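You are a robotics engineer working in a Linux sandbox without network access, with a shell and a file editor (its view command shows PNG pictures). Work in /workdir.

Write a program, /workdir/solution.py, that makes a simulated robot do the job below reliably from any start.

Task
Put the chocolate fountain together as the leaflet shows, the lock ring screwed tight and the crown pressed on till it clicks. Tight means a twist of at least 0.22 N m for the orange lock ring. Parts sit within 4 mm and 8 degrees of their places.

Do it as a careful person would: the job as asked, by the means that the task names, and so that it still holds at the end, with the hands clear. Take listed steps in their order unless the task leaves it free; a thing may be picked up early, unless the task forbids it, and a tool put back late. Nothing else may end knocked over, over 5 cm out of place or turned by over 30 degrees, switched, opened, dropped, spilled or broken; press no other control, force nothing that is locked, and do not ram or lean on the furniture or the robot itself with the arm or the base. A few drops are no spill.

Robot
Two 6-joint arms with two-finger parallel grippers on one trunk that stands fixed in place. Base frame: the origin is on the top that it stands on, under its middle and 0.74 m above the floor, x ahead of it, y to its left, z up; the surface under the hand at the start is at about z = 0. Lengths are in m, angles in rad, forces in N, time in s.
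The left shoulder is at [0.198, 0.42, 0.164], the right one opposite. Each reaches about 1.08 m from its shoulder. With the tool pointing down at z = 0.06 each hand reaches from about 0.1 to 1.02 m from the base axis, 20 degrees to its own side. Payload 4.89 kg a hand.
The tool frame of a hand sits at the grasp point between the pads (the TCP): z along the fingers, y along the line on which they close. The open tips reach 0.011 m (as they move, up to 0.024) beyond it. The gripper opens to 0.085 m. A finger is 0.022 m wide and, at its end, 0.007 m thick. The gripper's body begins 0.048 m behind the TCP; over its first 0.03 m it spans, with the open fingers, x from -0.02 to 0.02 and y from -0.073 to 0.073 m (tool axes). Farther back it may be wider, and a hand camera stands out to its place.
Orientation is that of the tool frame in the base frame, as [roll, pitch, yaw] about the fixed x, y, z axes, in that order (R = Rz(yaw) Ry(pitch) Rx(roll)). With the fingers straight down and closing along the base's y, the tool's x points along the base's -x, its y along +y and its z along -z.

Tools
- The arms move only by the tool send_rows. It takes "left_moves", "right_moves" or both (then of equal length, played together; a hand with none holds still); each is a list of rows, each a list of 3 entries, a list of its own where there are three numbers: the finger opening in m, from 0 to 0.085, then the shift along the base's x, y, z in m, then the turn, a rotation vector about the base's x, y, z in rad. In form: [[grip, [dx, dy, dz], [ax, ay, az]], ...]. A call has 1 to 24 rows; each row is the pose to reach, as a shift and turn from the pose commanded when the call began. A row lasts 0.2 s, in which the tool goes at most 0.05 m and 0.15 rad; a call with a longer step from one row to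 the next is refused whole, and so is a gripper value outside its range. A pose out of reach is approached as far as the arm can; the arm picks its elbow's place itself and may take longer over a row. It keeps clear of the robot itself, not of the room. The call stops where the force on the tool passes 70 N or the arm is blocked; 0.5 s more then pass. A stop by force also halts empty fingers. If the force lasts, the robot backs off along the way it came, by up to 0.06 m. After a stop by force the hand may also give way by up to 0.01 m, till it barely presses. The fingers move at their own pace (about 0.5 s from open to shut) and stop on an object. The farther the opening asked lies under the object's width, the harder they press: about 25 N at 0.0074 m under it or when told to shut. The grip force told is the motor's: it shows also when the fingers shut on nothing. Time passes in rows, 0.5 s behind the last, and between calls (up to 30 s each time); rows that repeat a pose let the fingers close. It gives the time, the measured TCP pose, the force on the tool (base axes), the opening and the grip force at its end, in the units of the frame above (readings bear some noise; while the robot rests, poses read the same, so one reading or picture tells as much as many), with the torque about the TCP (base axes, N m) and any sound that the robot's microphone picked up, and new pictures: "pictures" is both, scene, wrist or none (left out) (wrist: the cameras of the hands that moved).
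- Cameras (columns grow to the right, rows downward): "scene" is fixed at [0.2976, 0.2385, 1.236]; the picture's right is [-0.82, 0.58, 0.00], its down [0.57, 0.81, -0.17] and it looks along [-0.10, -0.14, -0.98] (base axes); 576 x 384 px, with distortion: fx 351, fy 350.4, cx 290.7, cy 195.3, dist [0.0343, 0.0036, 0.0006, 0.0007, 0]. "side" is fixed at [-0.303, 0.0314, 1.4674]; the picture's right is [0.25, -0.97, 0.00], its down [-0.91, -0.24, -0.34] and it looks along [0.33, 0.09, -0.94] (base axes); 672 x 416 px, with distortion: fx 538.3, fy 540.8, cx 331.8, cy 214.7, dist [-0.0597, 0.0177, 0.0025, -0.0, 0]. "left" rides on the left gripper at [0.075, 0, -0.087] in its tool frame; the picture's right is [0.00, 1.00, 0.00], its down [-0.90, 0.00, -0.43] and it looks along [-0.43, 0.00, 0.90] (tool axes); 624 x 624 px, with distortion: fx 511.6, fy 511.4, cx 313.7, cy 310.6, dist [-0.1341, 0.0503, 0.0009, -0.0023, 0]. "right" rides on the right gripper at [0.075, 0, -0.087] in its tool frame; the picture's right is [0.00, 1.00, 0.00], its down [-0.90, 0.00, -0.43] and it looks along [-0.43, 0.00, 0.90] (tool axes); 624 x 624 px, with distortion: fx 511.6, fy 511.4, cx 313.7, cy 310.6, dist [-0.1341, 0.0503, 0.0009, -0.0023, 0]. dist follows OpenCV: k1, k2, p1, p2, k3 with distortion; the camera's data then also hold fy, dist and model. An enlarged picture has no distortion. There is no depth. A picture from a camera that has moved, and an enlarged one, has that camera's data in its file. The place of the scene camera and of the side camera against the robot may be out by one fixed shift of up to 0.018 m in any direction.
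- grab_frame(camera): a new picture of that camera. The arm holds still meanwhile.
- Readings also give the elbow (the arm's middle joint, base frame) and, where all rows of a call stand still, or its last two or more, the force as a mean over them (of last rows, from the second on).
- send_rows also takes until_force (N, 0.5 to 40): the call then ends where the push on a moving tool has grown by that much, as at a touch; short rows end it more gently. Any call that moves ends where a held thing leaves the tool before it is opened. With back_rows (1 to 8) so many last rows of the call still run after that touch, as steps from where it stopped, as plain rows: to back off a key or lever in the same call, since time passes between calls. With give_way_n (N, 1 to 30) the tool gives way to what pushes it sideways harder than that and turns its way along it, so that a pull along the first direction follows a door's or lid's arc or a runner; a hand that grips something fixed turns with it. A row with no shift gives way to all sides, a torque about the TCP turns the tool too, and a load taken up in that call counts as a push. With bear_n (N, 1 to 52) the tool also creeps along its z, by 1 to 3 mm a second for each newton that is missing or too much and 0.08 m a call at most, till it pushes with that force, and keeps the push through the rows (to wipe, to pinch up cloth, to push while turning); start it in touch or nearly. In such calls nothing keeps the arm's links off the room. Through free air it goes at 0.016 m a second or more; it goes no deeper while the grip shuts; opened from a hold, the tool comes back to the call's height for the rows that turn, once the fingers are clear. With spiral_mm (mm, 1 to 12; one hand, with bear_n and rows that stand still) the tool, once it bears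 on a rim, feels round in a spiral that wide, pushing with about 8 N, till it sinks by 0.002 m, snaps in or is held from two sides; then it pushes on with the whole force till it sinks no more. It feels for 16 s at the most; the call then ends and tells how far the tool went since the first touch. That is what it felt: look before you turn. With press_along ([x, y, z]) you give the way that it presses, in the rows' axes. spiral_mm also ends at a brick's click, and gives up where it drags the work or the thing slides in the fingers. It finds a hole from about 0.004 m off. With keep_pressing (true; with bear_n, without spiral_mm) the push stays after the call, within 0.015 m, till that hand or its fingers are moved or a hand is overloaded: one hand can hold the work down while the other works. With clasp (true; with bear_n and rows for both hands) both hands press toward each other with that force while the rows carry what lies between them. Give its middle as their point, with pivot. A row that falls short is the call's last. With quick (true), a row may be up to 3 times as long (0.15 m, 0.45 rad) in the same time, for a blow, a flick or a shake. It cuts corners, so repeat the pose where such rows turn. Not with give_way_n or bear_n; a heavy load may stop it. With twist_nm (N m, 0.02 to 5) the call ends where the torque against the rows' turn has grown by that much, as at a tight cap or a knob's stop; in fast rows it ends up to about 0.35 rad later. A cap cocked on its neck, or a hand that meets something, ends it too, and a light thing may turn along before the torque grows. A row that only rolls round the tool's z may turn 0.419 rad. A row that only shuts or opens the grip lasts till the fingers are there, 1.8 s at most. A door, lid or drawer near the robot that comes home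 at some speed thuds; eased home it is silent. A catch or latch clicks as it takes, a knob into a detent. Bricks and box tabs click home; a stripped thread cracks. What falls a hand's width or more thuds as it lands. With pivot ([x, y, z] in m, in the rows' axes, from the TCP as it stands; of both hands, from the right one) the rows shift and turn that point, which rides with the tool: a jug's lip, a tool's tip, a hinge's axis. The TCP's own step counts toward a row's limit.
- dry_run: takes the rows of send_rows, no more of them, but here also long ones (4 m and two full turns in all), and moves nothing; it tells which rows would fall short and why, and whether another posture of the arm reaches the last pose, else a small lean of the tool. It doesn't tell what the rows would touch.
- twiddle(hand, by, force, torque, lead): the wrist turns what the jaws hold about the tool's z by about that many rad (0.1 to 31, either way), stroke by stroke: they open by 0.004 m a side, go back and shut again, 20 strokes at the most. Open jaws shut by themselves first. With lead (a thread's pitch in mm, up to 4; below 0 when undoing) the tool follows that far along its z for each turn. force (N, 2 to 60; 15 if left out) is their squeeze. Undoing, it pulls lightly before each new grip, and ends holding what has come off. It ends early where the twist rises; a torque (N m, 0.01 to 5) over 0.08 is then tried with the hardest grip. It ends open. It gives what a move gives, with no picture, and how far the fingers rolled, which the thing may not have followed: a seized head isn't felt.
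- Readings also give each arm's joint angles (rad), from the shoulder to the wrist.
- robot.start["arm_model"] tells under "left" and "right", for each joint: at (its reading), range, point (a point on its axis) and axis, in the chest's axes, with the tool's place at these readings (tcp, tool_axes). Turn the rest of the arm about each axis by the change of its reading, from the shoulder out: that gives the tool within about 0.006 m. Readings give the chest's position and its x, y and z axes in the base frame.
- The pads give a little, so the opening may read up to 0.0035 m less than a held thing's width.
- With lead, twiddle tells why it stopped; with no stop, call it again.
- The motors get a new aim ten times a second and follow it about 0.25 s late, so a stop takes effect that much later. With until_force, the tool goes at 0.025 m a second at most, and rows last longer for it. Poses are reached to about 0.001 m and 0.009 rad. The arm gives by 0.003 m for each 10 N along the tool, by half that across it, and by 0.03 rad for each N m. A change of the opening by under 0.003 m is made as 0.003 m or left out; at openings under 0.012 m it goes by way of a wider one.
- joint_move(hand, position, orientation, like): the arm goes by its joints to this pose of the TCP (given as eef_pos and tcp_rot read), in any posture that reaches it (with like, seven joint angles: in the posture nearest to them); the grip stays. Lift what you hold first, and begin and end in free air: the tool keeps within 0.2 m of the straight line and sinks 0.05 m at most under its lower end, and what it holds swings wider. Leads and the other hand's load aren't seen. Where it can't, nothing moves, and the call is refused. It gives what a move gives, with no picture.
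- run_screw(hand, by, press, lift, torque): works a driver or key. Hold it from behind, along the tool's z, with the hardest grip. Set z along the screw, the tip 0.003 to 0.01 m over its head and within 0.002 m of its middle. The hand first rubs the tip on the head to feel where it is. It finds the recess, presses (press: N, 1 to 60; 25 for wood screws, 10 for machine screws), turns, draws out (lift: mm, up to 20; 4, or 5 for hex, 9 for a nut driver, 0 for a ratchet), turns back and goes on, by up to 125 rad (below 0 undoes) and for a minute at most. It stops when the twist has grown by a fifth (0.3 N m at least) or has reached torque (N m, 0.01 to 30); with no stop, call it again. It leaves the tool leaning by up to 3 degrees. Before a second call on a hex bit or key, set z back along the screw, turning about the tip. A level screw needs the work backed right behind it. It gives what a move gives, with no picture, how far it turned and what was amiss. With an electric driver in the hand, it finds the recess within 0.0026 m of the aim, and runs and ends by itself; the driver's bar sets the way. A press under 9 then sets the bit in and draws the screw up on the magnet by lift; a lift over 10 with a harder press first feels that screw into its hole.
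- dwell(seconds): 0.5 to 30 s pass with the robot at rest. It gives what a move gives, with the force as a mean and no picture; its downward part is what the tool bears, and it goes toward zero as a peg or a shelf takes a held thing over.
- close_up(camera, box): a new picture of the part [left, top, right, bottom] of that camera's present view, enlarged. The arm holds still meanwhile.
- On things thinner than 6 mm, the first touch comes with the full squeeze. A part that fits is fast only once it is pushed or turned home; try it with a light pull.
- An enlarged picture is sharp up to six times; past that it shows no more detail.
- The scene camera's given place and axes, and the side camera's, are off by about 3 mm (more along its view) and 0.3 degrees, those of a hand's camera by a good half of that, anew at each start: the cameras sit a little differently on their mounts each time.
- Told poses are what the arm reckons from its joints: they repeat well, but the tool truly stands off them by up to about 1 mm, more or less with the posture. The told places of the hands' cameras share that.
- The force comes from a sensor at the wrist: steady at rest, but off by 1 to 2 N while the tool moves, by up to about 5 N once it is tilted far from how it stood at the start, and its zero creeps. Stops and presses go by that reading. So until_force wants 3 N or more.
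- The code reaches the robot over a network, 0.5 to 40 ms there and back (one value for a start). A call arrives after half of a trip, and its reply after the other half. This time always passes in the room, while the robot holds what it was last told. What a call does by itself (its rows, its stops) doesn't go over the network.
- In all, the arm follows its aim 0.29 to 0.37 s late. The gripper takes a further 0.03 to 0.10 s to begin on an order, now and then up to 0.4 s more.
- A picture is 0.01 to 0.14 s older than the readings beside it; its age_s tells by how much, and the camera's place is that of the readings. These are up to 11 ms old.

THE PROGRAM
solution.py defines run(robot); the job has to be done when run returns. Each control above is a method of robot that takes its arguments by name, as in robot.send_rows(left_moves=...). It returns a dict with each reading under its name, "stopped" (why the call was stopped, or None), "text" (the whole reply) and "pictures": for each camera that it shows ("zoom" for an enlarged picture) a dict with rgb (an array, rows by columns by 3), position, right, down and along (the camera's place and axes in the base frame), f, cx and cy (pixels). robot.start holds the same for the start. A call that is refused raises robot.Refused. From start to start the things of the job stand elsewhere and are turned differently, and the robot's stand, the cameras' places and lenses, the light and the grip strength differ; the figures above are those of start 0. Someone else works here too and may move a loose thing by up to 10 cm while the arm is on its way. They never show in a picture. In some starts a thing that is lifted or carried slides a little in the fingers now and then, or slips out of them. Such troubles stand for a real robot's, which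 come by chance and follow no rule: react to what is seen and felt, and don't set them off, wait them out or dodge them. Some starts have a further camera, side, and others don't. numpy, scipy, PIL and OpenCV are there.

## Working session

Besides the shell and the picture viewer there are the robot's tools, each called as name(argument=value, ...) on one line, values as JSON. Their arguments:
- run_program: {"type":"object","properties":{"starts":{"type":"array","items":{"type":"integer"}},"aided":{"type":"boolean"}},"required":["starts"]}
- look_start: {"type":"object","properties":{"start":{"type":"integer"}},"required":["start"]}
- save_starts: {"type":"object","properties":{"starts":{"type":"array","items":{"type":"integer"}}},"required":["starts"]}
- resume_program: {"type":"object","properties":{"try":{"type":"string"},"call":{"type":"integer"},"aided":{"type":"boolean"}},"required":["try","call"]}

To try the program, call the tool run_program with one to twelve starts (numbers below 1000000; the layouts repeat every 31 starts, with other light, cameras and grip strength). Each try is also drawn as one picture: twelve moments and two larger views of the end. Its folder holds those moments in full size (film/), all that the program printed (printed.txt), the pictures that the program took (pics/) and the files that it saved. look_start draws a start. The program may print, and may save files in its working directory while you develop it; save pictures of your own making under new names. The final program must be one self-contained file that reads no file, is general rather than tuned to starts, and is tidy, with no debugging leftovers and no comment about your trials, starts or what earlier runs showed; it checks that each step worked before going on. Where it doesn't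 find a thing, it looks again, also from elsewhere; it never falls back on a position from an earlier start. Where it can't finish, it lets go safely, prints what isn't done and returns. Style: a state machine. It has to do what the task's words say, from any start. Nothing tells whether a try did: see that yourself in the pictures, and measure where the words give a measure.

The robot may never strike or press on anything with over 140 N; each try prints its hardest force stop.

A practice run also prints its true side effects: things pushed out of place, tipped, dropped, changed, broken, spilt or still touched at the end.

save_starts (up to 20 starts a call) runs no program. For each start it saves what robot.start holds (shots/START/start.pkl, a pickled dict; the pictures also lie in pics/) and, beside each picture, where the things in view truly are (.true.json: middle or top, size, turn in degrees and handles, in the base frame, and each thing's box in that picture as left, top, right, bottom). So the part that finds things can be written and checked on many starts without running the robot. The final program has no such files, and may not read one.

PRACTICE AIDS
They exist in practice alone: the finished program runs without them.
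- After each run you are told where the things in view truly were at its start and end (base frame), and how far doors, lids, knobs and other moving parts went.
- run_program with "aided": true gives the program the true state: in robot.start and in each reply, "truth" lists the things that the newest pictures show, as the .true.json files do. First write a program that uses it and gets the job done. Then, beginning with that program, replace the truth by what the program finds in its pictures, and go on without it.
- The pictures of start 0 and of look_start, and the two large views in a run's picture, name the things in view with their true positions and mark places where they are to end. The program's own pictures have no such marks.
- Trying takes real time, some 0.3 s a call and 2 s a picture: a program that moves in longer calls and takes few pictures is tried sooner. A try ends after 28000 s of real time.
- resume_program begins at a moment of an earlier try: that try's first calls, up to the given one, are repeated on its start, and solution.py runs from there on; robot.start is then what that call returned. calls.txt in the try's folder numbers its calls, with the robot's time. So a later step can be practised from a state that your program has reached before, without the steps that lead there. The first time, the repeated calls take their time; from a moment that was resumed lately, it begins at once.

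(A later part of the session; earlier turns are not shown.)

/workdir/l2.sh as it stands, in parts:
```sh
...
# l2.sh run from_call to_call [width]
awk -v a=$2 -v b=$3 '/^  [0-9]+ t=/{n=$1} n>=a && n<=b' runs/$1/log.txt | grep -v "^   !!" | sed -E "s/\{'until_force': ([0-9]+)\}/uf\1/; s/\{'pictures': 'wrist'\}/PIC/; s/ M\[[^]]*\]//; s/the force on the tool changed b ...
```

run_program(starts=[322,324,329,330,332,333,335,338,328,331,339,320])

```text
start 322: the program ran to its end; ended at 584 s after 217 calls; force stops 0; side effects: none; picture: runs/027_start322/film.png
truly, at the start (base frame, m): fountain base middle [0.301, 0.043, 0.046], turned 102.0 degrees; fountain basin middle [0.414, 0.374, 0.016], turned -11.0 degrees; white auger middle [0.526, -0.106, 0.082], turned -67.0 degrees; fountain column middle [0.42, 0.209, 0.071], turned -150.0 degrees; large tier middle [0.312, -0.179, 0.018], turned -81.0 degrees; medium tier middle [0.514, -0.304, 0.017], turned -132.0 degrees; small tier middle [0.265, -0.327, 0.015], turned -122.0 degrees; orange lock ring middle [0.202, 0.504, 0.007], turned 111.0 degrees; purple crown middle [0.23, 0.327, 0.012], turned -168.0 degrees; leaflet middle [0.681, 0.094, 0.133], turned -91.0 degrees; drying block middle [0.512, -0.073, 0.015], turned -67.0 degrees; milk pan middle [0.68, -0.51, 0.049], turned -90.0 degrees
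truly, at the end (base frame, m): fountain base middle [0.3, 0.044, 0.046], turned 97.0 degrees; fountain basin middle [0.3, 0.043, 0.071], turned -71.0 degrees; white auger middle [0.3, 0.043, 0.134], turned -85.0 degrees; fountain column middle [0.3, 0.043, 0.143], turned -180.0 degrees; large tier middle [0.3, 0.043, 0.121], turned -76.0 degrees; medium tier middle [0.3, 0.043, 0.154], turned -117.0 degrees; small tier middle [0.3, 0.043, 0.184], turned -62.0 degrees; orange lock ring middle [0.3, 0.044, 0.084], turned 3.0 degrees; purple crown middle [0.3, 0.043, 0.216], turned 148.0 degrees
basin: it stuck 34 mm above its seat
basin: fitted, -0.2 mm and 0.1 degrees off its seat
lock ring: fitted, -0.7 mm and 0.8 degrees off its seat
auger: fitted, +0.3 mm and 2.6 degrees off its seat
column: fitted, +0.2 mm and 0.2 degrees off its seat
large tier: the left arm was stopped: stopped in row 5 (left hand): the held thing left the tool; the commanded pose is now the measured one
large tier: fitted, +0.2 mm and 0.7 degrees off its seat
medium tier: fitted, +0.4 mm and 0.4 degrees off its seat
small tier: it is not where it was
small tier: fitted, +0.4 mm and 0.4 degrees off its seat
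crown: fitted, +0.4 mm and 0.1 degrees off its seat
The fountain is put together.

start 324: the program ran to its end; ended at 531 s after 189 calls; force stops 0; side effects: none; picture: runs/027_start324/film.png
truly, at the start (base frame, m): fountain base middle [0.435, 0.201, 0.046], turned -170.0 degrees; fountain basin middle [0.197, 0.206, 0.016], turned -81.0 degrees; white auger middle [0.456, -0.132, 0.082], turned -109.0 degrees; fountain column middle [0.178, 0.065, 0.071], turned 103.0 degrees; large tier middle [0.295, -0.021, 0.018], turned -90.0 degrees; medium tier middle [0.403, -0.27, 0.017], turned -17.0 degrees; small tier middle [0.158, -0.21, 0.015], turned 12.0 degrees; orange lock ring middle [0.317, 0.432, 0.007], turned 21.0 degrees; purple crown middle [0.442, 0.398, 0.012], turned 39.0 degrees; leaflet middle [0.679, 0.03, 0.133], turned -96.0 degrees; drying block middle [0.468, -0.098, 0.015], turned -109.0 degrees; milk pan middle [0.68, -0.41, 0.049], turned -90.0 degrees
truly, at the end (base frame, m): fountain base middle [0.434, 0.201, 0.046], turned -174.0 degrees; fountain basin middle [0.434, 0.201, 0.071], turned -70.0 degrees; white auger middle [0.434, 0.201, 0.134], turned -79.0 degrees; fountain column middle [0.434, 0.201, 0.143], turned 142.0 degrees; large tier middle [0.434, 0.201, 0.121], turned -64.0 degrees; medium tier middle [0.434, 0.201, 0.154], turned 26.0 degrees; small tier middle [0.434, 0.201, 0.184], turned 27.0 degrees; orange lock ring middle [0.434, 0.201, 0.084], turned -36.0 degrees; purple crown middle [0.434, 0.201, 0.216], turned 9.0 degrees
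basin: fitted, +1.3 mm and 0.3 degrees off its seat
lock ring: fitted, +0.7 mm and 0.5 degrees off its seat
auger: fitted, +2.3 mm and 4.8 degrees off its seat
column: fitted, +1.0 mm and 0.3 degrees off its seat
large tier: fitted, +1.3 mm and 1.3 degrees off its seat
medium tier: fitted, +1.4 mm and 0.6 degrees off its seat
small tier: fitted, +0.6 mm and 0.6 degrees off its seat
crown: fitted, +0.7 mm and 0.3 degrees off its seat
The fountain is put together.

start 329: the program ran to its end; ended at 557 s after 198 calls; force stops 0; side effects: none; picture: runs/027_start329/film.png
truly, at the start (base frame, m): fountain base middle [0.448, 0.026, 0.046], turned 176.0 degrees; fountain basin middle [0.389, 0.244, 0.016], turned 127.0 degrees; white auger middle [0.405, -0.193, 0.082], turned -98.0 degrees; fountain column middle [0.162, 0.035, 0.071], turned 167.0 degrees; large tier middle [0.258, -0.13, 0.018], turned 87.0 degrees; medium tier middle [0.404, -0.356, 0.017], turned 19.0 degrees; small tier middle [0.117, -0.259, 0.015], turned 159.0 degrees; orange lock ring middle [0.24, 0.045, 0.007], turned -57.0 degrees; purple crown middle [0.146, 0.293, 0.012], turned -87.0 degrees; leaflet middle [0.67, -0.069, 0.133], turned -89.0 degrees; drying block middle [0.41, -0.158, 0.015], turned -98.0 degrees; milk pan middle [0.68, -0.51, 0.049], turned -90.0 degrees
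truly, at the end (base frame, m): fountain base middle [0.448, 0.026, 0.046], turned 174.0 degrees; fountain basin middle [0.448, 0.026, 0.071], turned 105.0 degrees; white auger middle [0.447, 0.026, 0.134], turned -89.0 degrees; fountain column middle [0.447, 0.026, 0.143], turned 139.0 degrees; large tier middle [0.447, 0.026, 0.121], turned 88.0 degrees; medium tier middle [0.447, 0.026, 0.155], turned 63.0 degrees; small tier middle [0.447, 0.026, 0.184], turned 160.0 degrees; orange lock ring middle [0.448, 0.026, 0.084], turned -84.0 degrees; purple crown middle [0.447, 0.026, 0.216], turned -89.0 degrees
basin: fitted, -0.1 mm and 0.1 degrees off its seat
lock ring: fitted, +0.0 mm and 0.7 degrees off its seat
auger: fitted, -0.3 mm and 5.7 degrees off its seat
column: fitted, -0.1 mm and 0.1 degrees off its seat
large tier: fitted, +0.5 mm and 0.6 degrees off its seat
medium tier: fitted, +0.4 mm and 0.5 degrees off its seat
small tier: it is not where it was
small tier: fitted, +1.3 mm and 0.5 degrees off its seat
crown: fitted, -0.7 mm and 0.2 degrees off its seat
The fountain is put together.

start 330: the program ran to its end; ended at 709 s after 255 calls; force stops 0; side effects: none; picture: runs/027_start330/film.png
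truly, at the start (base frame, m): fountain base middle [0.298, 0.054, 0.046], turned -37.0 degrees; fountain basin middle [0.276, 0.299, 0.016], turned 164.0 degrees; white auger middle [0.491, -0.076, 0.082], turned -85.0 degrees; fountain column middle [0.427, -0.191, 0.071], turned -57.0 degrees; large tier middle [0.276, -0.148, 0.018], turned -77.0 degrees; medium tier middle [0.399, -0.348, 0.017], turned 10.0 degrees; small tier middle [0.197, -0.291, 0.015], turned -85.0 degrees; orange lock ring middle [0.382, 0.502, 0.007], turned -43.0 degrees; purple crown middle [0.519, 0.205, 0.012], turned -148.0 degrees; leaflet middle [0.671, -0.078, 0.133], turned -96.0 degrees; drying block middle [0.487, -0.04, 0.015], turned -85.0 degrees; milk pan middle [0.68, -0.51, 0.049], turned -90.0 degrees
truly, at the end (base frame, m): fountain base middle [0.297, 0.054, 0.046], turned -37.0 degrees; fountain basin middle [0.297, 0.055, 0.071], turned 116.0 degrees; white auger middle [0.297, 0.054, 0.134], turned -88.0 degrees; fountain column middle [0.297, 0.054, 0.143], turned -42.0 degrees; large tier middle [0.297, 0.054, 0.121], turned -62.0 degrees; medium tier middle [0.297, 0.054, 0.154], turned 25.0 degrees; small tier middle [0.297, 0.054, 0.184], turned -60.0 degrees; orange lock ring middle [0.297, 0.054, 0.084], turned -125.0 degrees; purple crown middle [0.297, 0.054, 0.216], turned -27.0 degrees
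basin: fitted, -1.0 mm and 0.2 degrees off its seat
lock ring: fitted, -1.0 mm and 0.7 degrees off its seat
auger: fitted, +2.1 mm and 0.4 degrees off its seat
column: fitted, -0.1 mm and 0.1 degrees off its seat
large tier: fitted, +0.0 mm and 0.5 degrees off its seat
medium tier: fitted, -0.1 mm and 0.3 degrees off its seat
small tier: fitted, +0.8 mm and 0.2 degrees off its seat
crown: the left arm was stopped: stopped in row 5 (left hand): the held thing left the tool; the commanded pose is now the measured one
crown: the left arm was stopped: stopped in row 15 (left hand): the held thing left the tool; the commanded pose is now the measured one
crown: fitted, +0.6 mm and 0.2 degrees off its seat
The fountain is put together.

start 332: the program ran to its end; ended at 537 s after 190 calls; force stops 0; side effects: none; picture: runs/027_start332/film.png
truly, at the start (base frame, m): fountain base middle [0.281, 0.1, 0.046], turned -102.0 degrees; fountain basin middle [0.365, 0.293, 0.016], turned 3.0 degrees; white auger middle [0.439, -0.085, 0.082], turned -97.0 degrees; fountain column middle [0.434, 0.166, 0.071], turned -85.0 degrees; large tier middle [0.202, -0.1, 0.018], turned -99.0 degrees; medium tier middle [0.436, -0.243, 0.017], turned 148.0 degrees; small tier middle [0.22, -0.253, 0.015], turned 135.0 degrees; orange lock ring middle [0.441, 0.477, 0.007], turned 29.0 degrees; purple crown middle [0.14, 0.208, 0.012], turned -77.0 degrees; leaflet middle [0.673, 0.243, 0.133], turned -79.0 degrees; milk pan middle [0.68, -0.41, 0.049], turned -90.0 degrees; drying block middle [0.444, -0.049, 0.015], turned -97.0 degrees
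truly, at the end (base frame, m): fountain base middle [0.28, 0.1, 0.046], turned -105.0 degrees; fountain basin middle [0.28, 0.1, 0.071], turned -45.0 degrees; white auger middle [0.28, 0.1, 0.134], turned -97.0 degrees; fountain column middle [0.281, 0.1, 0.143], turned -100.0 degrees; large tier middle [0.281, 0.1, 0.121], turned -69.0 degrees; medium tier middle [0.281, 0.1, 0.154], turned 164.0 degrees; small tier middle [0.281, 0.1, 0.184], turned -180.0 degrees; orange lock ring middle [0.28, 0.1, 0.084], turned -40.0 degrees; purple crown middle [0.281, 0.1, 0.216], turned -77.0 degrees
basin: fitted, -0.3 mm and 0.1 degrees off its seat
lock ring: fitted, -0.7 mm and 0.9 degrees off its seat
auger: fitted, -0.8 mm and 0.2 degrees off its seat
column: fitted, -0.1 mm and 0.2 degrees off its seat
large tier: fitted, +0.6 mm and 0.4 degrees off its seat
medium tier: fitted, +0.3 mm and 0.4 degrees off its seat
small tier: fitted, +0.7 mm and 0.4 degrees off its seat
crown: fitted, -0.0 mm and 0.0 degrees off its seat
The fountain is put together.

start 333: the program ran to its end; ended at 731 s after 274 calls; force stops 0; side effects: none; picture: runs/027_start333/film.png
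truly, at the start (base frame, m): fountain base middle [0.285, 0.125, 0.046], turned -90.0 degrees; fountain basin middle [0.265, 0.342, 0.016], turned -97.0 degrees; white auger middle [0.432, -0.071, 0.082], turned -83.0 degrees; fountain column middle [0.532, 0.065, 0.071], turned -81.0 degrees; large tier middle [0.268, -0.049, 0.018], turned -86.0 degrees; medium tier middle [0.459, -0.206, 0.017], turned 54.0 degrees; small tier middle [0.255, -0.254, 0.015], turned 140.0 degrees; orange lock ring middle [0.15, 0.55, 0.007], turned 79.0 degrees; purple crown middle [0.462, 0.237, 0.012], turned 112.0 degrees; leaflet middle [0.672, 0.126, 0.133], turned -91.0 degrees; milk pan middle [0.68, -0.41, 0.049], turned -90.0 degrees; drying block middle [0.428, -0.035, 0.015], turned -83.0 degrees
truly, at the end (base frame, m): fountain base middle [0.283, 0.127, 0.046], turned -98.0 degrees; fountain basin middle [0.283, 0.127, 0.071], turned -151.0 degrees; white auger middle [0.283, 0.127, 0.134], turned -68.0 degrees; fountain column middle [0.283, 0.127, 0.143], turned -81.0 degrees; large tier middle [0.283, 0.127, 0.121], turned -71.0 degrees; medium tier middle [0.283, 0.127, 0.154], turned 70.0 degrees; small tier middle [0.283, 0.127, 0.184], turned -176.0 degrees; purple crown middle [0.283, 0.127, 0.216], turned 112.0 degrees
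basin: fitted, +0.4 mm and 0.2 degrees off its seat
lock ring: fitted, +0.4 mm and 1.1 degrees off its seat
auger: fitted, +1.0 mm and 6.4 degrees off its seat
column: fitted, +0.7 mm and 0.3 degrees off its seat
large tier: fitted, +1.2 mm and 0.5 degrees off its seat
medium tier: fitted, +1.0 mm and 0.4 degrees off its seat
small tier: the right arm was stopped: stopped in row 7 (right hand): the held thing left the tool; the commanded pose is now the measured one
small tier: the right arm was stopped: stopped in row 5 (right hand): the held thing left the tool; the commanded pose is now the measured one
small tier: can't find the small tier
small tier: can't find the small tier
small tier: fitted, +0.5 mm and 0.4 degrees off its seat
crown: fitted, +0.5 mm and 0.4 degrees off its seat
The fountain is put together.

start 335: the program ran to its end; ended at 529 s after 191 calls; force stops 0; side effects: none; picture: runs/027_start335/film.png
truly, at the start (base frame, m): fountain base middle [0.31, 0.128, 0.046], turned 80.0 degrees; fountain basin middle [0.288, 0.344, 0.016], turned -166.0 degrees; white auger middle [0.507, -0.035, 0.082], turned -63.0 degrees; fountain column middle [0.474, -0.114, 0.071], turned 3.0 degrees; large tier middle [0.234, -0.104, 0.018], turned 5.0 degrees; medium tier middle [0.372, -0.325, 0.017], turned 67.0 degrees; small tier middle [0.105, -0.256, 0.015], turned -155.0 degrees; orange lock ring middle [0.133, 0.231, 0.007], turned 7.0 degrees; purple crown middle [0.514, 0.442, 0.012], turned 59.0 degrees; leaflet middle [0.708, 0.058, 0.133], turned -90.0 degrees; drying block middle [0.49, -0.003, 0.015], turned -63.0 degrees; milk pan middle [0.68, -0.41, 0.049], turned -90.0 degrees
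truly, at the end (base frame, m): fountain base middle [0.309, 0.128, 0.046], turned 74.0 degrees; fountain basin middle [0.309, 0.128, 0.071], turned 144.0 degrees; white auger middle [0.309, 0.128, 0.134], turned -63.0 degrees; fountain column middle [0.31, 0.128, 0.143], turned 18.0 degrees; large tier middle [0.31, 0.128, 0.121], turned 20.0 degrees; medium tier middle [0.309, 0.128, 0.155], turned 96.0 degrees; small tier middle [0.31, 0.128, 0.184], turned -155.0 degrees; orange lock ring middle [0.309, 0.128, 0.084], turned -6.0 degrees; purple crown middle [0.31, 0.128, 0.216], turned 15.0 degrees
basin: fitted, +0.3 mm and 0.1 degrees off its seat
lock ring: fitted, -0.0 mm and 0.6 degrees off its seat
auger: fitted, +2.8 mm and 3.6 degrees off its seat
column: fitted, +0.3 mm and 0.1 degrees off its seat
large tier: fitted, +0.8 mm and 0.4 degrees off its seat
medium tier: fitted, +0.9 mm and 0.9 degrees off its seat
small tier: fitted, +0.9 mm and 0.9 degrees off its seat
crown: fitted, +0.6 mm and 0.5 degrees off its seat
The fountain is put together.

start 338: the program ran to its end; ended at 555 s after 199 calls; force stops 0; side effects: none; picture: runs/027_start338/film.png
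truly, at the start (base frame, m): fountain base middle [0.372, 0.188, 0.046], turned 110.0 degrees; fountain basin middle [0.248, 0.51, 0.016], turned 94.0 degrees; white auger middle [0.431, -0.108, 0.082], turned -88.0 degrees; fountain column middle [0.525, -0.005, 0.071], turned 39.0 degrees; large tier middle [0.246, -0.025, 0.018], turned -119.0 degrees; medium tier middle [0.445, -0.244, 0.017], turned 131.0 degrees; small tier middle [0.224, -0.183, 0.015], turned -176.0 degrees; orange lock ring middle [0.202, 0.246, 0.007], turned -165.0 degrees; purple crown middle [0.515, 0.299, 0.012], turned -46.0 degrees; leaflet middle [0.691, 0.21, 0.133], turned -84.0 degrees; drying block middle [0.429, -0.072, 0.015], turned -88.0 degrees; milk pan middle [0.68, -0.41, 0.049], turned -90.0 degrees
truly, at the end (base frame, m): fountain base middle [0.372, 0.188, 0.046], turned 108.0 degrees; fountain basin middle [0.371, 0.188, 0.071], turned 18.0 degrees; white auger middle [0.371, 0.187, 0.134], turned -58.0 degrees; fountain column middle [0.371, 0.187, 0.143], turned 54.0 degrees; large tier middle [0.372, 0.187, 0.121], turned -90.0 degrees; medium tier middle [0.371, 0.187, 0.154], turned 164.0 degrees; small tier middle [0.371, 0.187, 0.184], turned -145.0 degrees; orange lock ring middle [0.372, 0.188, 0.084], turned -177.0 degrees; purple crown middle [0.371, 0.187, 0.216], turned -61.0 degrees
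basin: fitted, -0.5 mm and 0.1 degrees off its seat
lock ring: fitted, -0.5 mm and 0.7 degrees off its seat
auger: fitted, -0.7 mm and 0.1 degrees off its seat
column: fitted, +0.2 mm and 0.3 degrees off its seat
large tier: fitted, +0.4 mm and 0.5 degrees off its seat
medium tier: it is not where it was
medium tier: fitted, +0.3 mm and 0.6 degrees off its seat
small tier: fitted, +0.4 mm and 0.6 degrees off its seat
crown: fitted, -0.1 mm and 0.2 degrees off its seat
The fountain is put together.

start 328: the program ran to its end; ended at 635 s after 224 calls; force stops 0; side effects: none; picture: runs/027_start328/film.png
truly, at the start (base frame, m): fountain base middle [0.332, 0.053, 0.046], turned -79.0 degrees; fountain basin middle [0.478, 0.297, 0.016], turned 135.0 degrees; white auger middle [0.483, -0.272, 0.082], turned -79.0 degrees; fountain column middle [0.543, -0.385, 0.019], turned -153.0 degrees; large tier middle [0.327, -0.142, 0.018], turned -101.0 degrees; medium tier middle [0.502, -0.473, 0.017], turned 123.0 degrees; small tier middle [0.118, -0.236, 0.015], turned 81.0 degrees; orange lock ring middle [0.155, 0.088, 0.007], turned 62.0 degrees; purple crown middle [0.148, 0.263, 0.012], turned 150.0 degrees; drying block middle [0.475, -0.237, 0.015], turned -79.0 degrees; leaflet middle [0.671, -0.137, 0.133], turned -85.0 degrees; milk pan middle [0.68, -0.61, 0.049], turned -90.0 degrees
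truly, at the end (base frame, m): fountain base middle [0.331, 0.053, 0.046], turned -83.0 degrees; fountain basin middle [0.331, 0.053, 0.071], turned 130.0 degrees; white auger middle [0.331, 0.053, 0.134], turned -34.0 degrees; fountain column middle [0.33, 0.053, 0.143], turned 51.0 degrees; large tier middle [0.33, 0.053, 0.121], turned -101.0 degrees; medium tier middle [0.33, 0.053, 0.155], turned -162.0 degrees; small tier middle [0.33, 0.053, 0.184], turned 80.0 degrees; orange lock ring middle [0.331, 0.053, 0.084], turned 35.0 degrees; purple crown middle [0.33, 0.053, 0.216], turned 145.0 degrees
basin: fitted, +0.0 mm and 0.1 degrees off its seat
lock ring: fitted, -0.4 mm and 0.8 degrees off its seat
auger: fitted, -0.8 mm and 3.7 degrees off its seat
column: fitted, +0.0 mm and 0.1 degrees off its seat
large tier: fitted, +0.4 mm and 0.5 degrees off its seat
medium tier: fitted, +0.5 mm and 0.6 degrees off its seat
small tier: fitted, +1.1 mm and 0.3 degrees off its seat
crown: it is not where it was
crown: fitted, +0.1 mm and 0.1 degrees off its seat
The fountain is put together.

start 331: the program ran to its end; ended at 549 s after 199 calls; force stops 0; side effects: none; picture: runs/027_start331/film.png
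truly, at the start (base frame, m): fountain base middle [0.452, 0.116, 0.046], turned -98.0 degrees; fountain basin middle [0.23, 0.246, 0.016], turned 117.0 degrees; white auger middle [0.458, -0.139, 0.082], turned -101.0 degrees; fountain column middle [0.471, -0.072, 0.077], turned -101.0 degrees; large tier middle [0.265, 0.009, 0.018], turned -88.0 degrees; medium tier middle [0.366, -0.3, 0.017], turned -48.0 degrees; small tier middle [0.215, -0.22, 0.015], turned 85.0 degrees; orange lock ring middle [0.369, 0.482, 0.007], turned -155.0 degrees; purple crown middle [0.498, 0.261, 0.012], turned -22.0 degrees; milk pan middle [0.68, -0.41, 0.049], turned -90.0 degrees; leaflet middle [0.709, 0.127, 0.133], turned -92.0 degrees; drying block middle [0.465, -0.104, 0.015], turned -101.0 degrees
truly, at the end (base frame, m): fountain base middle [0.451, 0.116, 0.046], turned -107.0 degrees; fountain basin middle [0.452, 0.116, 0.071], turned 94.0 degrees; white auger middle [0.452, 0.116, 0.134], turned -85.0 degrees; fountain column middle [0.452, 0.116, 0.143], turned -86.0 degrees; large tier middle [0.452, 0.116, 0.121], turned -58.0 degrees; medium tier middle [0.452, 0.116, 0.154], turned -18.0 degrees; small tier middle [0.452, 0.116, 0.184], turned 101.0 degrees; orange lock ring middle [0.451, 0.116, 0.084], turned 116.0 degrees; purple crown middle [0.452, 0.116, 0.216], turned -21.0 degrees
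basin: fitted, +0.6 mm and 0.1 degrees off its seat
lock ring: it is not where it was
lock ring: fitted, -0.5 mm and 0.5 degrees off its seat
auger: fitted, -0.6 mm and 6.0 degrees off its seat
column: fitted, +0.3 mm and 0.2 degrees off its seat
large tier: fitted, +0.7 mm and 0.4 degrees off its seat
medium tier: fitted, +0.5 mm and 0.2 degrees off its seat
small tier: fitted, +0.3 mm and 0.3 degrees off its seat
crown: fitted, +0.1 mm and 0.3 degrees off its seat
The fountain is put together.

start 339: the program ran to its end; ended at 293 s after 93 calls; force stops 0; side effects: none; picture: runs/027_start339/film.png
truly, at the start (base frame, m): fountain base middle [0.074, 0.172, 0.046], turned 99.0 degrees; fountain basin middle [0.33, 0.457, 0.016], turned 70.0 degrees; white auger middle [0.41, -0.114, 0.082], turned -76.0 degrees; fountain column middle [0.344, 0.062, 0.071], turned 128.0 degrees; large tier middle [0.176, -0.054, 0.018], turned 50.0 degrees; medium tier middle [0.362, -0.259, 0.017], turned 176.0 degrees; small tier middle [0.185, -0.296, 0.015], turned -132.0 degrees; orange lock ring middle [0.149, 0.511, 0.007], turned -171.0 degrees; purple crown middle [0.453, 0.25, 0.012], turned 168.0 degrees; leaflet middle [0.647, 0.204, 0.133], turned -94.0 degrees; milk pan middle [0.63, -0.41, 0.049], turned -90.0 degrees; drying block middle [0.401, -0.079, 0.015], turned -76.0 degrees
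truly, at the end (base frame, m): fountain base middle [0.074, 0.172, 0.046], turned 99.0 degrees; fountain basin middle [0.074, 0.172, 0.071], turned -20.0 degrees; white auger middle [0.41, -0.114, 0.082], turned -76.0 degrees; fountain column middle [0.344, 0.062, 0.071], turned 128.0 degrees; large tier middle [0.176, -0.054, 0.018], turned 50.0 degrees; medium tier middle [0.362, -0.259, 0.017], turned 176.0 degrees; small tier middle [0.185, -0.296, 0.015], turned -132.0 degrees; orange lock ring middle [0.45, 0.1, 0.007], turned 85.0 degrees; purple crown middle [0.453, 0.25, 0.012], turned 168.0 degrees
basin: fitted, -0.2 mm and 0.2 degrees off its seat
lock ring: the right arm finds no way
lock ring: the right arm fell short of its aim
lock ring: the right arm fell short of its aim
lock ring: the right arm fell short of its aim
lock ring: the right arm fell short of its aim
lock ring: the right arm fell short of its aim
lock ring: the right arm fell short of its aim
lock ring: the right arm fell short of its aim
lock ring: the right arm fell short of its aim
lock ring: the right arm fell short of its aim
lock ring: the right arm fell short of its aim
lock ring: the right arm fell short of its aim
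Not done: lock ring, auger, column, large tier, medium tier, small tier, crown

start 320: the program ran to its end; ended at 589 s after 216 calls; force stops 0; side effects: none; picture: runs/027_start320/film.png
truly, at the start (base frame, m): fountain base middle [0.234, 0.23, 0.046], turned 83.0 degrees; fountain basin middle [0.403, 0.582, 0.016], turned -167.0 degrees; white auger middle [0.413, -0.029, 0.082], turned -114.0 degrees; fountain column middle [0.307, 0.387, 0.071], turned -100.0 degrees; large tier middle [0.282, 0.02, 0.018], turned 3.0 degrees; medium tier middle [0.411, -0.186, 0.017], turned -129.0 degrees; small tier middle [0.22, -0.211, 0.015], turned -159.0 degrees; orange lock ring middle [0.231, 0.608, 0.007], turned 116.0 degrees; purple crown middle [0.426, 0.266, 0.012], turned -32.0 degrees; drying block middle [0.427, 0.004, 0.015], turned -114.0 degrees; milk pan middle [0.68, -0.31, 0.049], turned -90.0 degrees; leaflet middle [0.629, 0.126, 0.133], turned -87.0 degrees
truly, at the end (base frame, m): fountain base middle [0.233, 0.23, 0.046], turned 82.0 degrees; fountain basin middle [0.234, 0.23, 0.071], turned 131.0 degrees; white auger middle [0.233, 0.23, 0.134], turned -83.0 degrees; fountain column middle [0.233, 0.23, 0.143], turned -145.0 degrees; large tier middle [0.233, 0.23, 0.121], turned 18.0 degrees; medium tier middle [0.233, 0.23, 0.154], turned -99.0 degrees; small tier middle [0.233, 0.23, 0.184], turned -129.0 degrees; orange lock ring middle [0.233, 0.23, 0.084], turned 19.0 degrees; purple crown middle [0.233, 0.23, 0.216], turned -18.0 degrees
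basin: fitted, +0.4 mm and 0.3 degrees off its seat
lock ring: it stuck 7 mm above its seat
lock ring: fitted, -1.0 mm and 0.6 degrees off its seat
auger: fitted, +1.6 mm and 0.6 degrees off its seat
column: fitted, +0.2 mm and 0.2 degrees off its seat
large tier: fitted, +0.9 mm and 0.7 degrees off its seat
medium tier: fitted, +0.5 mm and 0.3 degrees off its seat
small tier: fitted, +1.6 mm and 0.2 degrees off its seat
crown: fitted, +0.5 mm and 0.1 degrees off its seat
The fountain is put together.
```

```bash
cd /workdir && awk '/^== choose basin/{c++} c>=2' runs/027_start339/log.txt | sed -E "s/ M\[[^]]*\]//; s/\{'pictures': 'wrist'\}/PIC/; s/\{'until_force': ([0-9]+)\}/uf\1/; s/ call=[0-9]+ cpu=[0-9]+//; s/ +/ /g; s/ F\[[^]]*\]//" | cut -c1-250 | head -75; grep -E "^==" runs/027_start339/log.txt | head -20
```

```text
== choose basin t=182.2 
 60 t=187.9 l16 [72,[201.5,-90.3,348.7]] -> [254.4,121.4,600.7] [3.14,0.0,2.533] w0.0715 g0.1 
 61 t=192.6 r19 [85,[-11.7,443.1,-146.2]] -> [471.5,-109.8,262.2] [2.633,0.157,-1.831] w0.0853 g0.2 
 62 t=197.1 r19 [85,[-351.2,294.7,-39.3]] -> [120.3,185.0,223.0] [-3.138,0.431,0.256] w0.0853 g0.1 
 63 t=198.0 r1 [85,[0.0,0.0,0.0]] PIC -> [120.4,184.9,223.0] [-3.137,0.431,0.255] w0.0853 g0.0 
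 fit#16 match_fountain fountain e=0.76 c=0.76 d=0.20 p=[ 76.5 173.3 0.2] moved=[2.1 1.3 0.2] lean=0.0 
 64 t=201.1 r11 [85,[-11.9,-46.1,-0.1]] -> [109.1,139.0,223.0] [3.134,0.434,-0.784] w0.0853 g0.1 
 65 t=202.0 r1 [85,[0.0,0.0,0.0]] PIC -> [109.0,139.0,223.0] [3.134,0.434,-0.782] w0.0853 g0.1 
 fit#17 match_fountain fountain e=0.80 c=0.91 d=0.20 p=[ 76. 170.8 -0.1] moved=[ 1.5 -1.2 -0.1] lean=0.0 
 66 t=204.4 r8 [85,[-37.5,46.1,-30.4]] -> [70.9,185.1,192.3] [-3.138,0.126,-1.311] w0.0853 g0.1 
 67 t=205.3 r1 [85,[0.0,0.0,0.0]] PIC -> [70.8,185.0,192.4] [-3.138,0.127,-1.311] w0.0853 g0.1 
 fit#18 match_fountain fountain e=0.77 c=0.94 d=0.15 p=[ 75. 170.3 0.7] moved=[ 0.6 -1.7 0.7] lean=0.0 
 68 t=209.4 r16 [85,[2.7,-11.9,84.6]] -> [73.8,173.2,277.2] [3.063,0.014,-2.754] w0.0853 g0.0 
 69 t=213.3 r16 [85,[3.7,-14.6,0.2]] -> [77.2,158.1,277.1] [3.14,-0.023,1.829] w0.0853 g0.1 
 70 t=214.2 r1 [85,[0.0,0.0,0.0]] PIC -> [77.2,158.0,277.2] [3.14,-0.023,1.831] w0.0853 g0.1 
 fit#19 match_fountain fountain e=0.84 c=0.98 d=0.26 p=[ 72.6 175.2 1.6] moved=[-1.8 3.2 1.6] lean=0.0 
 calibrated right [0.28 1.35 1.86] [-2.2 0.3 0. ] [ 73.5 0.8 -86. ] base [ 73.9 172.6 0. ]
== approach lock ring t=214.2 right tilt -28 gap 0.012 at [0.454 0.097 0.025] spot None
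PRINT lock ring: the right arm finds no way
== recover lock ring t=214.2 
 71 t=216.1 r2 [78,[0.0,0.0,0.0]] -> [77.2,158.0,277.1] [3.14,-0.023,1.831] w0.078 g0.0 
 72 t=218.2 r7 [78,[0.0,0.0,85.0]] -> [77.7,158.2,353.3] [3.14,-0.021,1.831] w0.078 g0.1 {'right hand out of reach, approached as far as the arm can': 'row 7 (row 7: the arm would meet the other arm; short by 0.009 m and 0.0 rad)'}
 !! 72 {'right hand out of reach, approached as far as the arm can': 'row 7 (row 7: the arm would meet the other arm; short by 0.009 m and 0.0 rad)'} [1.302, 0.155, 0.0, 1.393, 1.566, 1.56, 2.613]
== choose lock ring t=218.2 
== approach lock ring t=218.2 right tilt -28 gap 0.012 at [0.453 0.096 0.025] spot None
 73 t=224.7 r13 [78,[374.9,-61.9,-242.8]] -> [84.0,160.1,348.3] [-3.133,-0.022,1.831] w0.078 g0.1 {'right hand out of reach, approached as far as the arm can': 'row 1 (row 1: the arm would meet the other arm; short by 0.011 m and 0.017 rad)'}
 !! 73 {'right hand out of reach, approached as far as the arm can': 'row 1 (row 1: the arm would meet the other arm; short by 0.011 m and 0.017 rad)'} [1.29, 0.161, 0.0, 1.396, 1.573, 1.553, 2.599]
PRINT lock ring: the right arm fell short of its aim
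== recover lock ring t=224.7 
 74 t=225.8 r2 [78,[0.0,0.0,0.0]] -> [83.9,160.0,348.4] [-3.134,-0.022,1.831] w0.078 g0.1 
== choose lock ring t=225.8 
== approach lock ring t=225.8 right tilt -28 gap 0.012 at [0.453 0.096 0.025] spot None
 75 t=231.8 r13 [78,[368.7,-63.7,-237.9]] -> [83.9,160.0,348.4] [-3.134,-0.022,1.831] w0.078 g0.1 {'right hand out of reach, approached as far as the arm can': 'row 1 (row 1: the arm would meet the other arm; short by 0.018 m and 0.017 rad)'}
 !! 75 {'right hand out of reach, approached as far as the arm can': 'row 1 (row 1: the arm would meet the other arm; short by 0.018 m and 0.017 rad)'} [1.29, 0.161, 0.0, 1.396, 1.573, 1.553, 2.601]
PRINT lock ring: the right arm fell short of its aim
== recover lock ring t=231.8 
 76 t=232.9 r2 [78,[0.0,0.0,0.0]] -> [83.9,160.0,348.4] [-3.134,-0.022,1.831] w0.078 g0.1 
== choose lock ring t=232.9 
== approach lock ring t=232.9 right tilt -28 gap 0.012 at [0.453 0.096 0.025] spot None
 77 t=238.9 r13 [78,[368.7,-63.7,-237.9]] -> [83.9,160.0,348.4] [-3.134,-0.022,1.831] w0.078 g0.1 {'right hand out of reach, approached as far as the arm can': 'row 1 (row 1: the arm would meet the other arm; short by 0.018 m and 0.017 rad)'}
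 !! 77 {'right hand out of reach, approached as far as the arm can': 'row 1 (row 1: the arm would meet the other arm; short by 0.018 m and 0.017 rad)'} [1.29, 0.161, 0.0, 1.396, 1.573, 1.553, 2.601]
PRINT lock ring: the right arm fell short of its aim
== recover lock ring t=238.9 
 78 t=240.0 r2 [78,[0.0,0.0,0.0]] -> [83.9,160.0,348.4] [-3.134,-0.022,1.831] w0.078 g0.1 
== choose lock ring t=240.0 
== approach lock ring t=240.0 right tilt -28 gap 0.012 at [0.453 0.096 0.025] spot None
 79 t=246.1 r13 [78,[368.7,-63.7,-237.9]] -> [83.9,160.0,348.4] [-3.134,-0.022,1.831] w0.078 g0.0 {'right hand out of reach, approached as far as the arm can': 'row 1 (row 1: the arm would meet the other arm; short by 0.018 m and 0.017 rad)'}
 !! 79 {'right hand out of reach, approached as far as the arm can': 'row 1 (row 1: the arm would meet the other arm; short by 0.018 m and 0.017 rad)'} [1.29, 0.161, 0.0, 1.396, 1.573, 1.553, 2.601]
PRINT lock ring: the right arm fell short of its aim
== recover lock ring t=246.1 
 80 t=247.2 r2 [78,[0.0,0.0,0.0]] -> [83.9,160.0,348.4] [-3.134,-0.022,1.831] w0.078 g0.1 
== choose lock ring t=247.2 
== approach lock ring t=247.2 right tilt -28 gap 0.012 at [0.453 0.096 0.025] spot None
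 81 t=253.1 r13 [78,[368.7,-63.7,-237.9]] -> [83.9,160.0,348.4] [-3.134,-0.022,1.831] w0.078 g0.1 {'right hand out of reach, approached as far as the arm can': 'row 1 (row 1: the arm would meet the other arm; short by 0.018 m and 0.017 rad)'}
 !! 81 {'right hand out of reach, approached as far as the arm can': 'row 1 (row 1: the arm would meet the other arm; short by 0.018 m and 0.017 rad)'} [1.29, 0.161, 0.0, 1.396, 1.573, 1.553, 2.601]
PRINT lock ring: the right arm fell short of its aim
== recover lock ring t=253.1 
 82 t=254.2 r2 [78,[0.0,0.0,0.0]] -> [83.9,160.0,348.4] [-3.134,-0.022,1.831] w0.078 g0.0 
== choose lock ring t=254.2 
== approach lock ring t=254.2 right tilt -28 gap 0.012 at [0.453 0.096 0.025] spot None
 83 t=259.6 r13 [78,[368.7,-63.7,-237.9]] -> [83.9,160.0,348.4] [-3.134,-0.022,1.831] w0.078 g0.0 {'right hand out of reach, approached as far as the arm can': 'row 1 (row 1: the arm would meet the other arm; short by 0.018 m and 0.017 rad)'}
 !! 83 {'right hand out of reach, approached as far as the arm can': 'row 1 (row 1: the arm would meet the other arm; short by 0.018 m and 0.017 rad)'} [1.29, 0.161, 0.0, 1.396, 1.573, 1.553, 2.601]
PRINT lock ring: the right arm fell short of its aim
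== recover lock ring t=259.6 
 84 t=260.7 r2 [78,[0.0,0.0,0.0]] -> [83.9,160.0,348.4] [-3.134,-0.022,1.831] w0.078 g0.0 
== choose lock ring t=260.7 
== approach lock ring t=260.7 right tilt -28 gap 0.012 at [0.453 0.096 0.025] spot None
 85 t=266.8 r13 [78,[368.7,-63.7,-237.9]] -> [83.9,160.0,348.4] [-3.134,-0.022,1.831] w0.078 g0.0 {'right hand out of reach, approached as far as the arm can': 'row 1 (row 1: the arm would meet the other arm; short by 0.018 m and 0.017 rad)'}
 !! 85 {'right hand out of reach, approached as far as the arm can': 'row 1 (row 1: the arm would meet the other arm; short by 0.018 m and 0.017 rad)'} [1.29, 0.161, 0.0, 1.396, 1.573, 1.553, 2.601]
PRINT lock ring: the right arm fell short of its aim
== recover lock ring t=266.8 
 86 t=267.8 r2 [78,[0.0,0.0,0.0]] -> [83.9,160.0,348.4] [-3.134,-0.022,1.831] w0.078 g0.1 
== choose lock ring t=267.8 
== approach lock ring t=267.8 right tilt -28 gap 0.012 at [0.453 0.096 0.025] spot None
 87 t=273.8 r13 [78,[368.7,-63.7,-237.9]] -> [83.9,160.0,348.4] [-3.134,-0.022,1.831] w0.078 g0.1 {'right hand out of reach, approached as far as the arm can': 'row 1 (row 1: the arm would meet the other arm; short by 0.018 m and 0.017 rad)'}
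== survey basin t=0 call=0 cpu=0 
== choose basin t=67.2 call=16 cpu=32 
== approach lock ring t=101.5 call=26 cpu=40 left tilt -42 gap 0.012 at [0.155 0.518 0.025] spot [0.45 0.1  0.  ]
== reach lock ring t=107.2 call=28 cpu=40 
== grasp lock ring t=112.3 call=31 cpu=40 
== set_down lock ring t=118.2 call=34 cpu=40 
== choose lock ring t=136.4 call=42 cpu=40 
== approach basin t=136.4 call=42 cpu=49 left tilt -9 gap 0.012 at [0.332 0.459 0.031] spot None
== reach basin t=151.1 call=44 cpu=50 
== grasp basin t=156.3 call=47 cpu=50 
== carry basin t=161.5 call=50 cpu=50 
== align basin t=166.3 call=51 cpu=50 
== insert basin t=167.2 call=52 cpu=51 
== inspect basin t=178.8 call=57 cpu=51 
== choose basin t=182.2 call=59 cpu=52 
== approach lock ring t=214.2 call=70 cpu=54 right tilt -28 gap 0.012 at [0.454 0.097 0.025] spot None
== recover lock ring t=214.2 call=70 cpu=54 
== choose lock ring t=218.2 call=72 cpu=54 
== approach lock ring t=218.2 call=72 cpu=60 right tilt -28 gap 0.012 at [0.453 0.096 0.025] spot None
== recover lock ring t=224.7 call=73 cpu=60 
```

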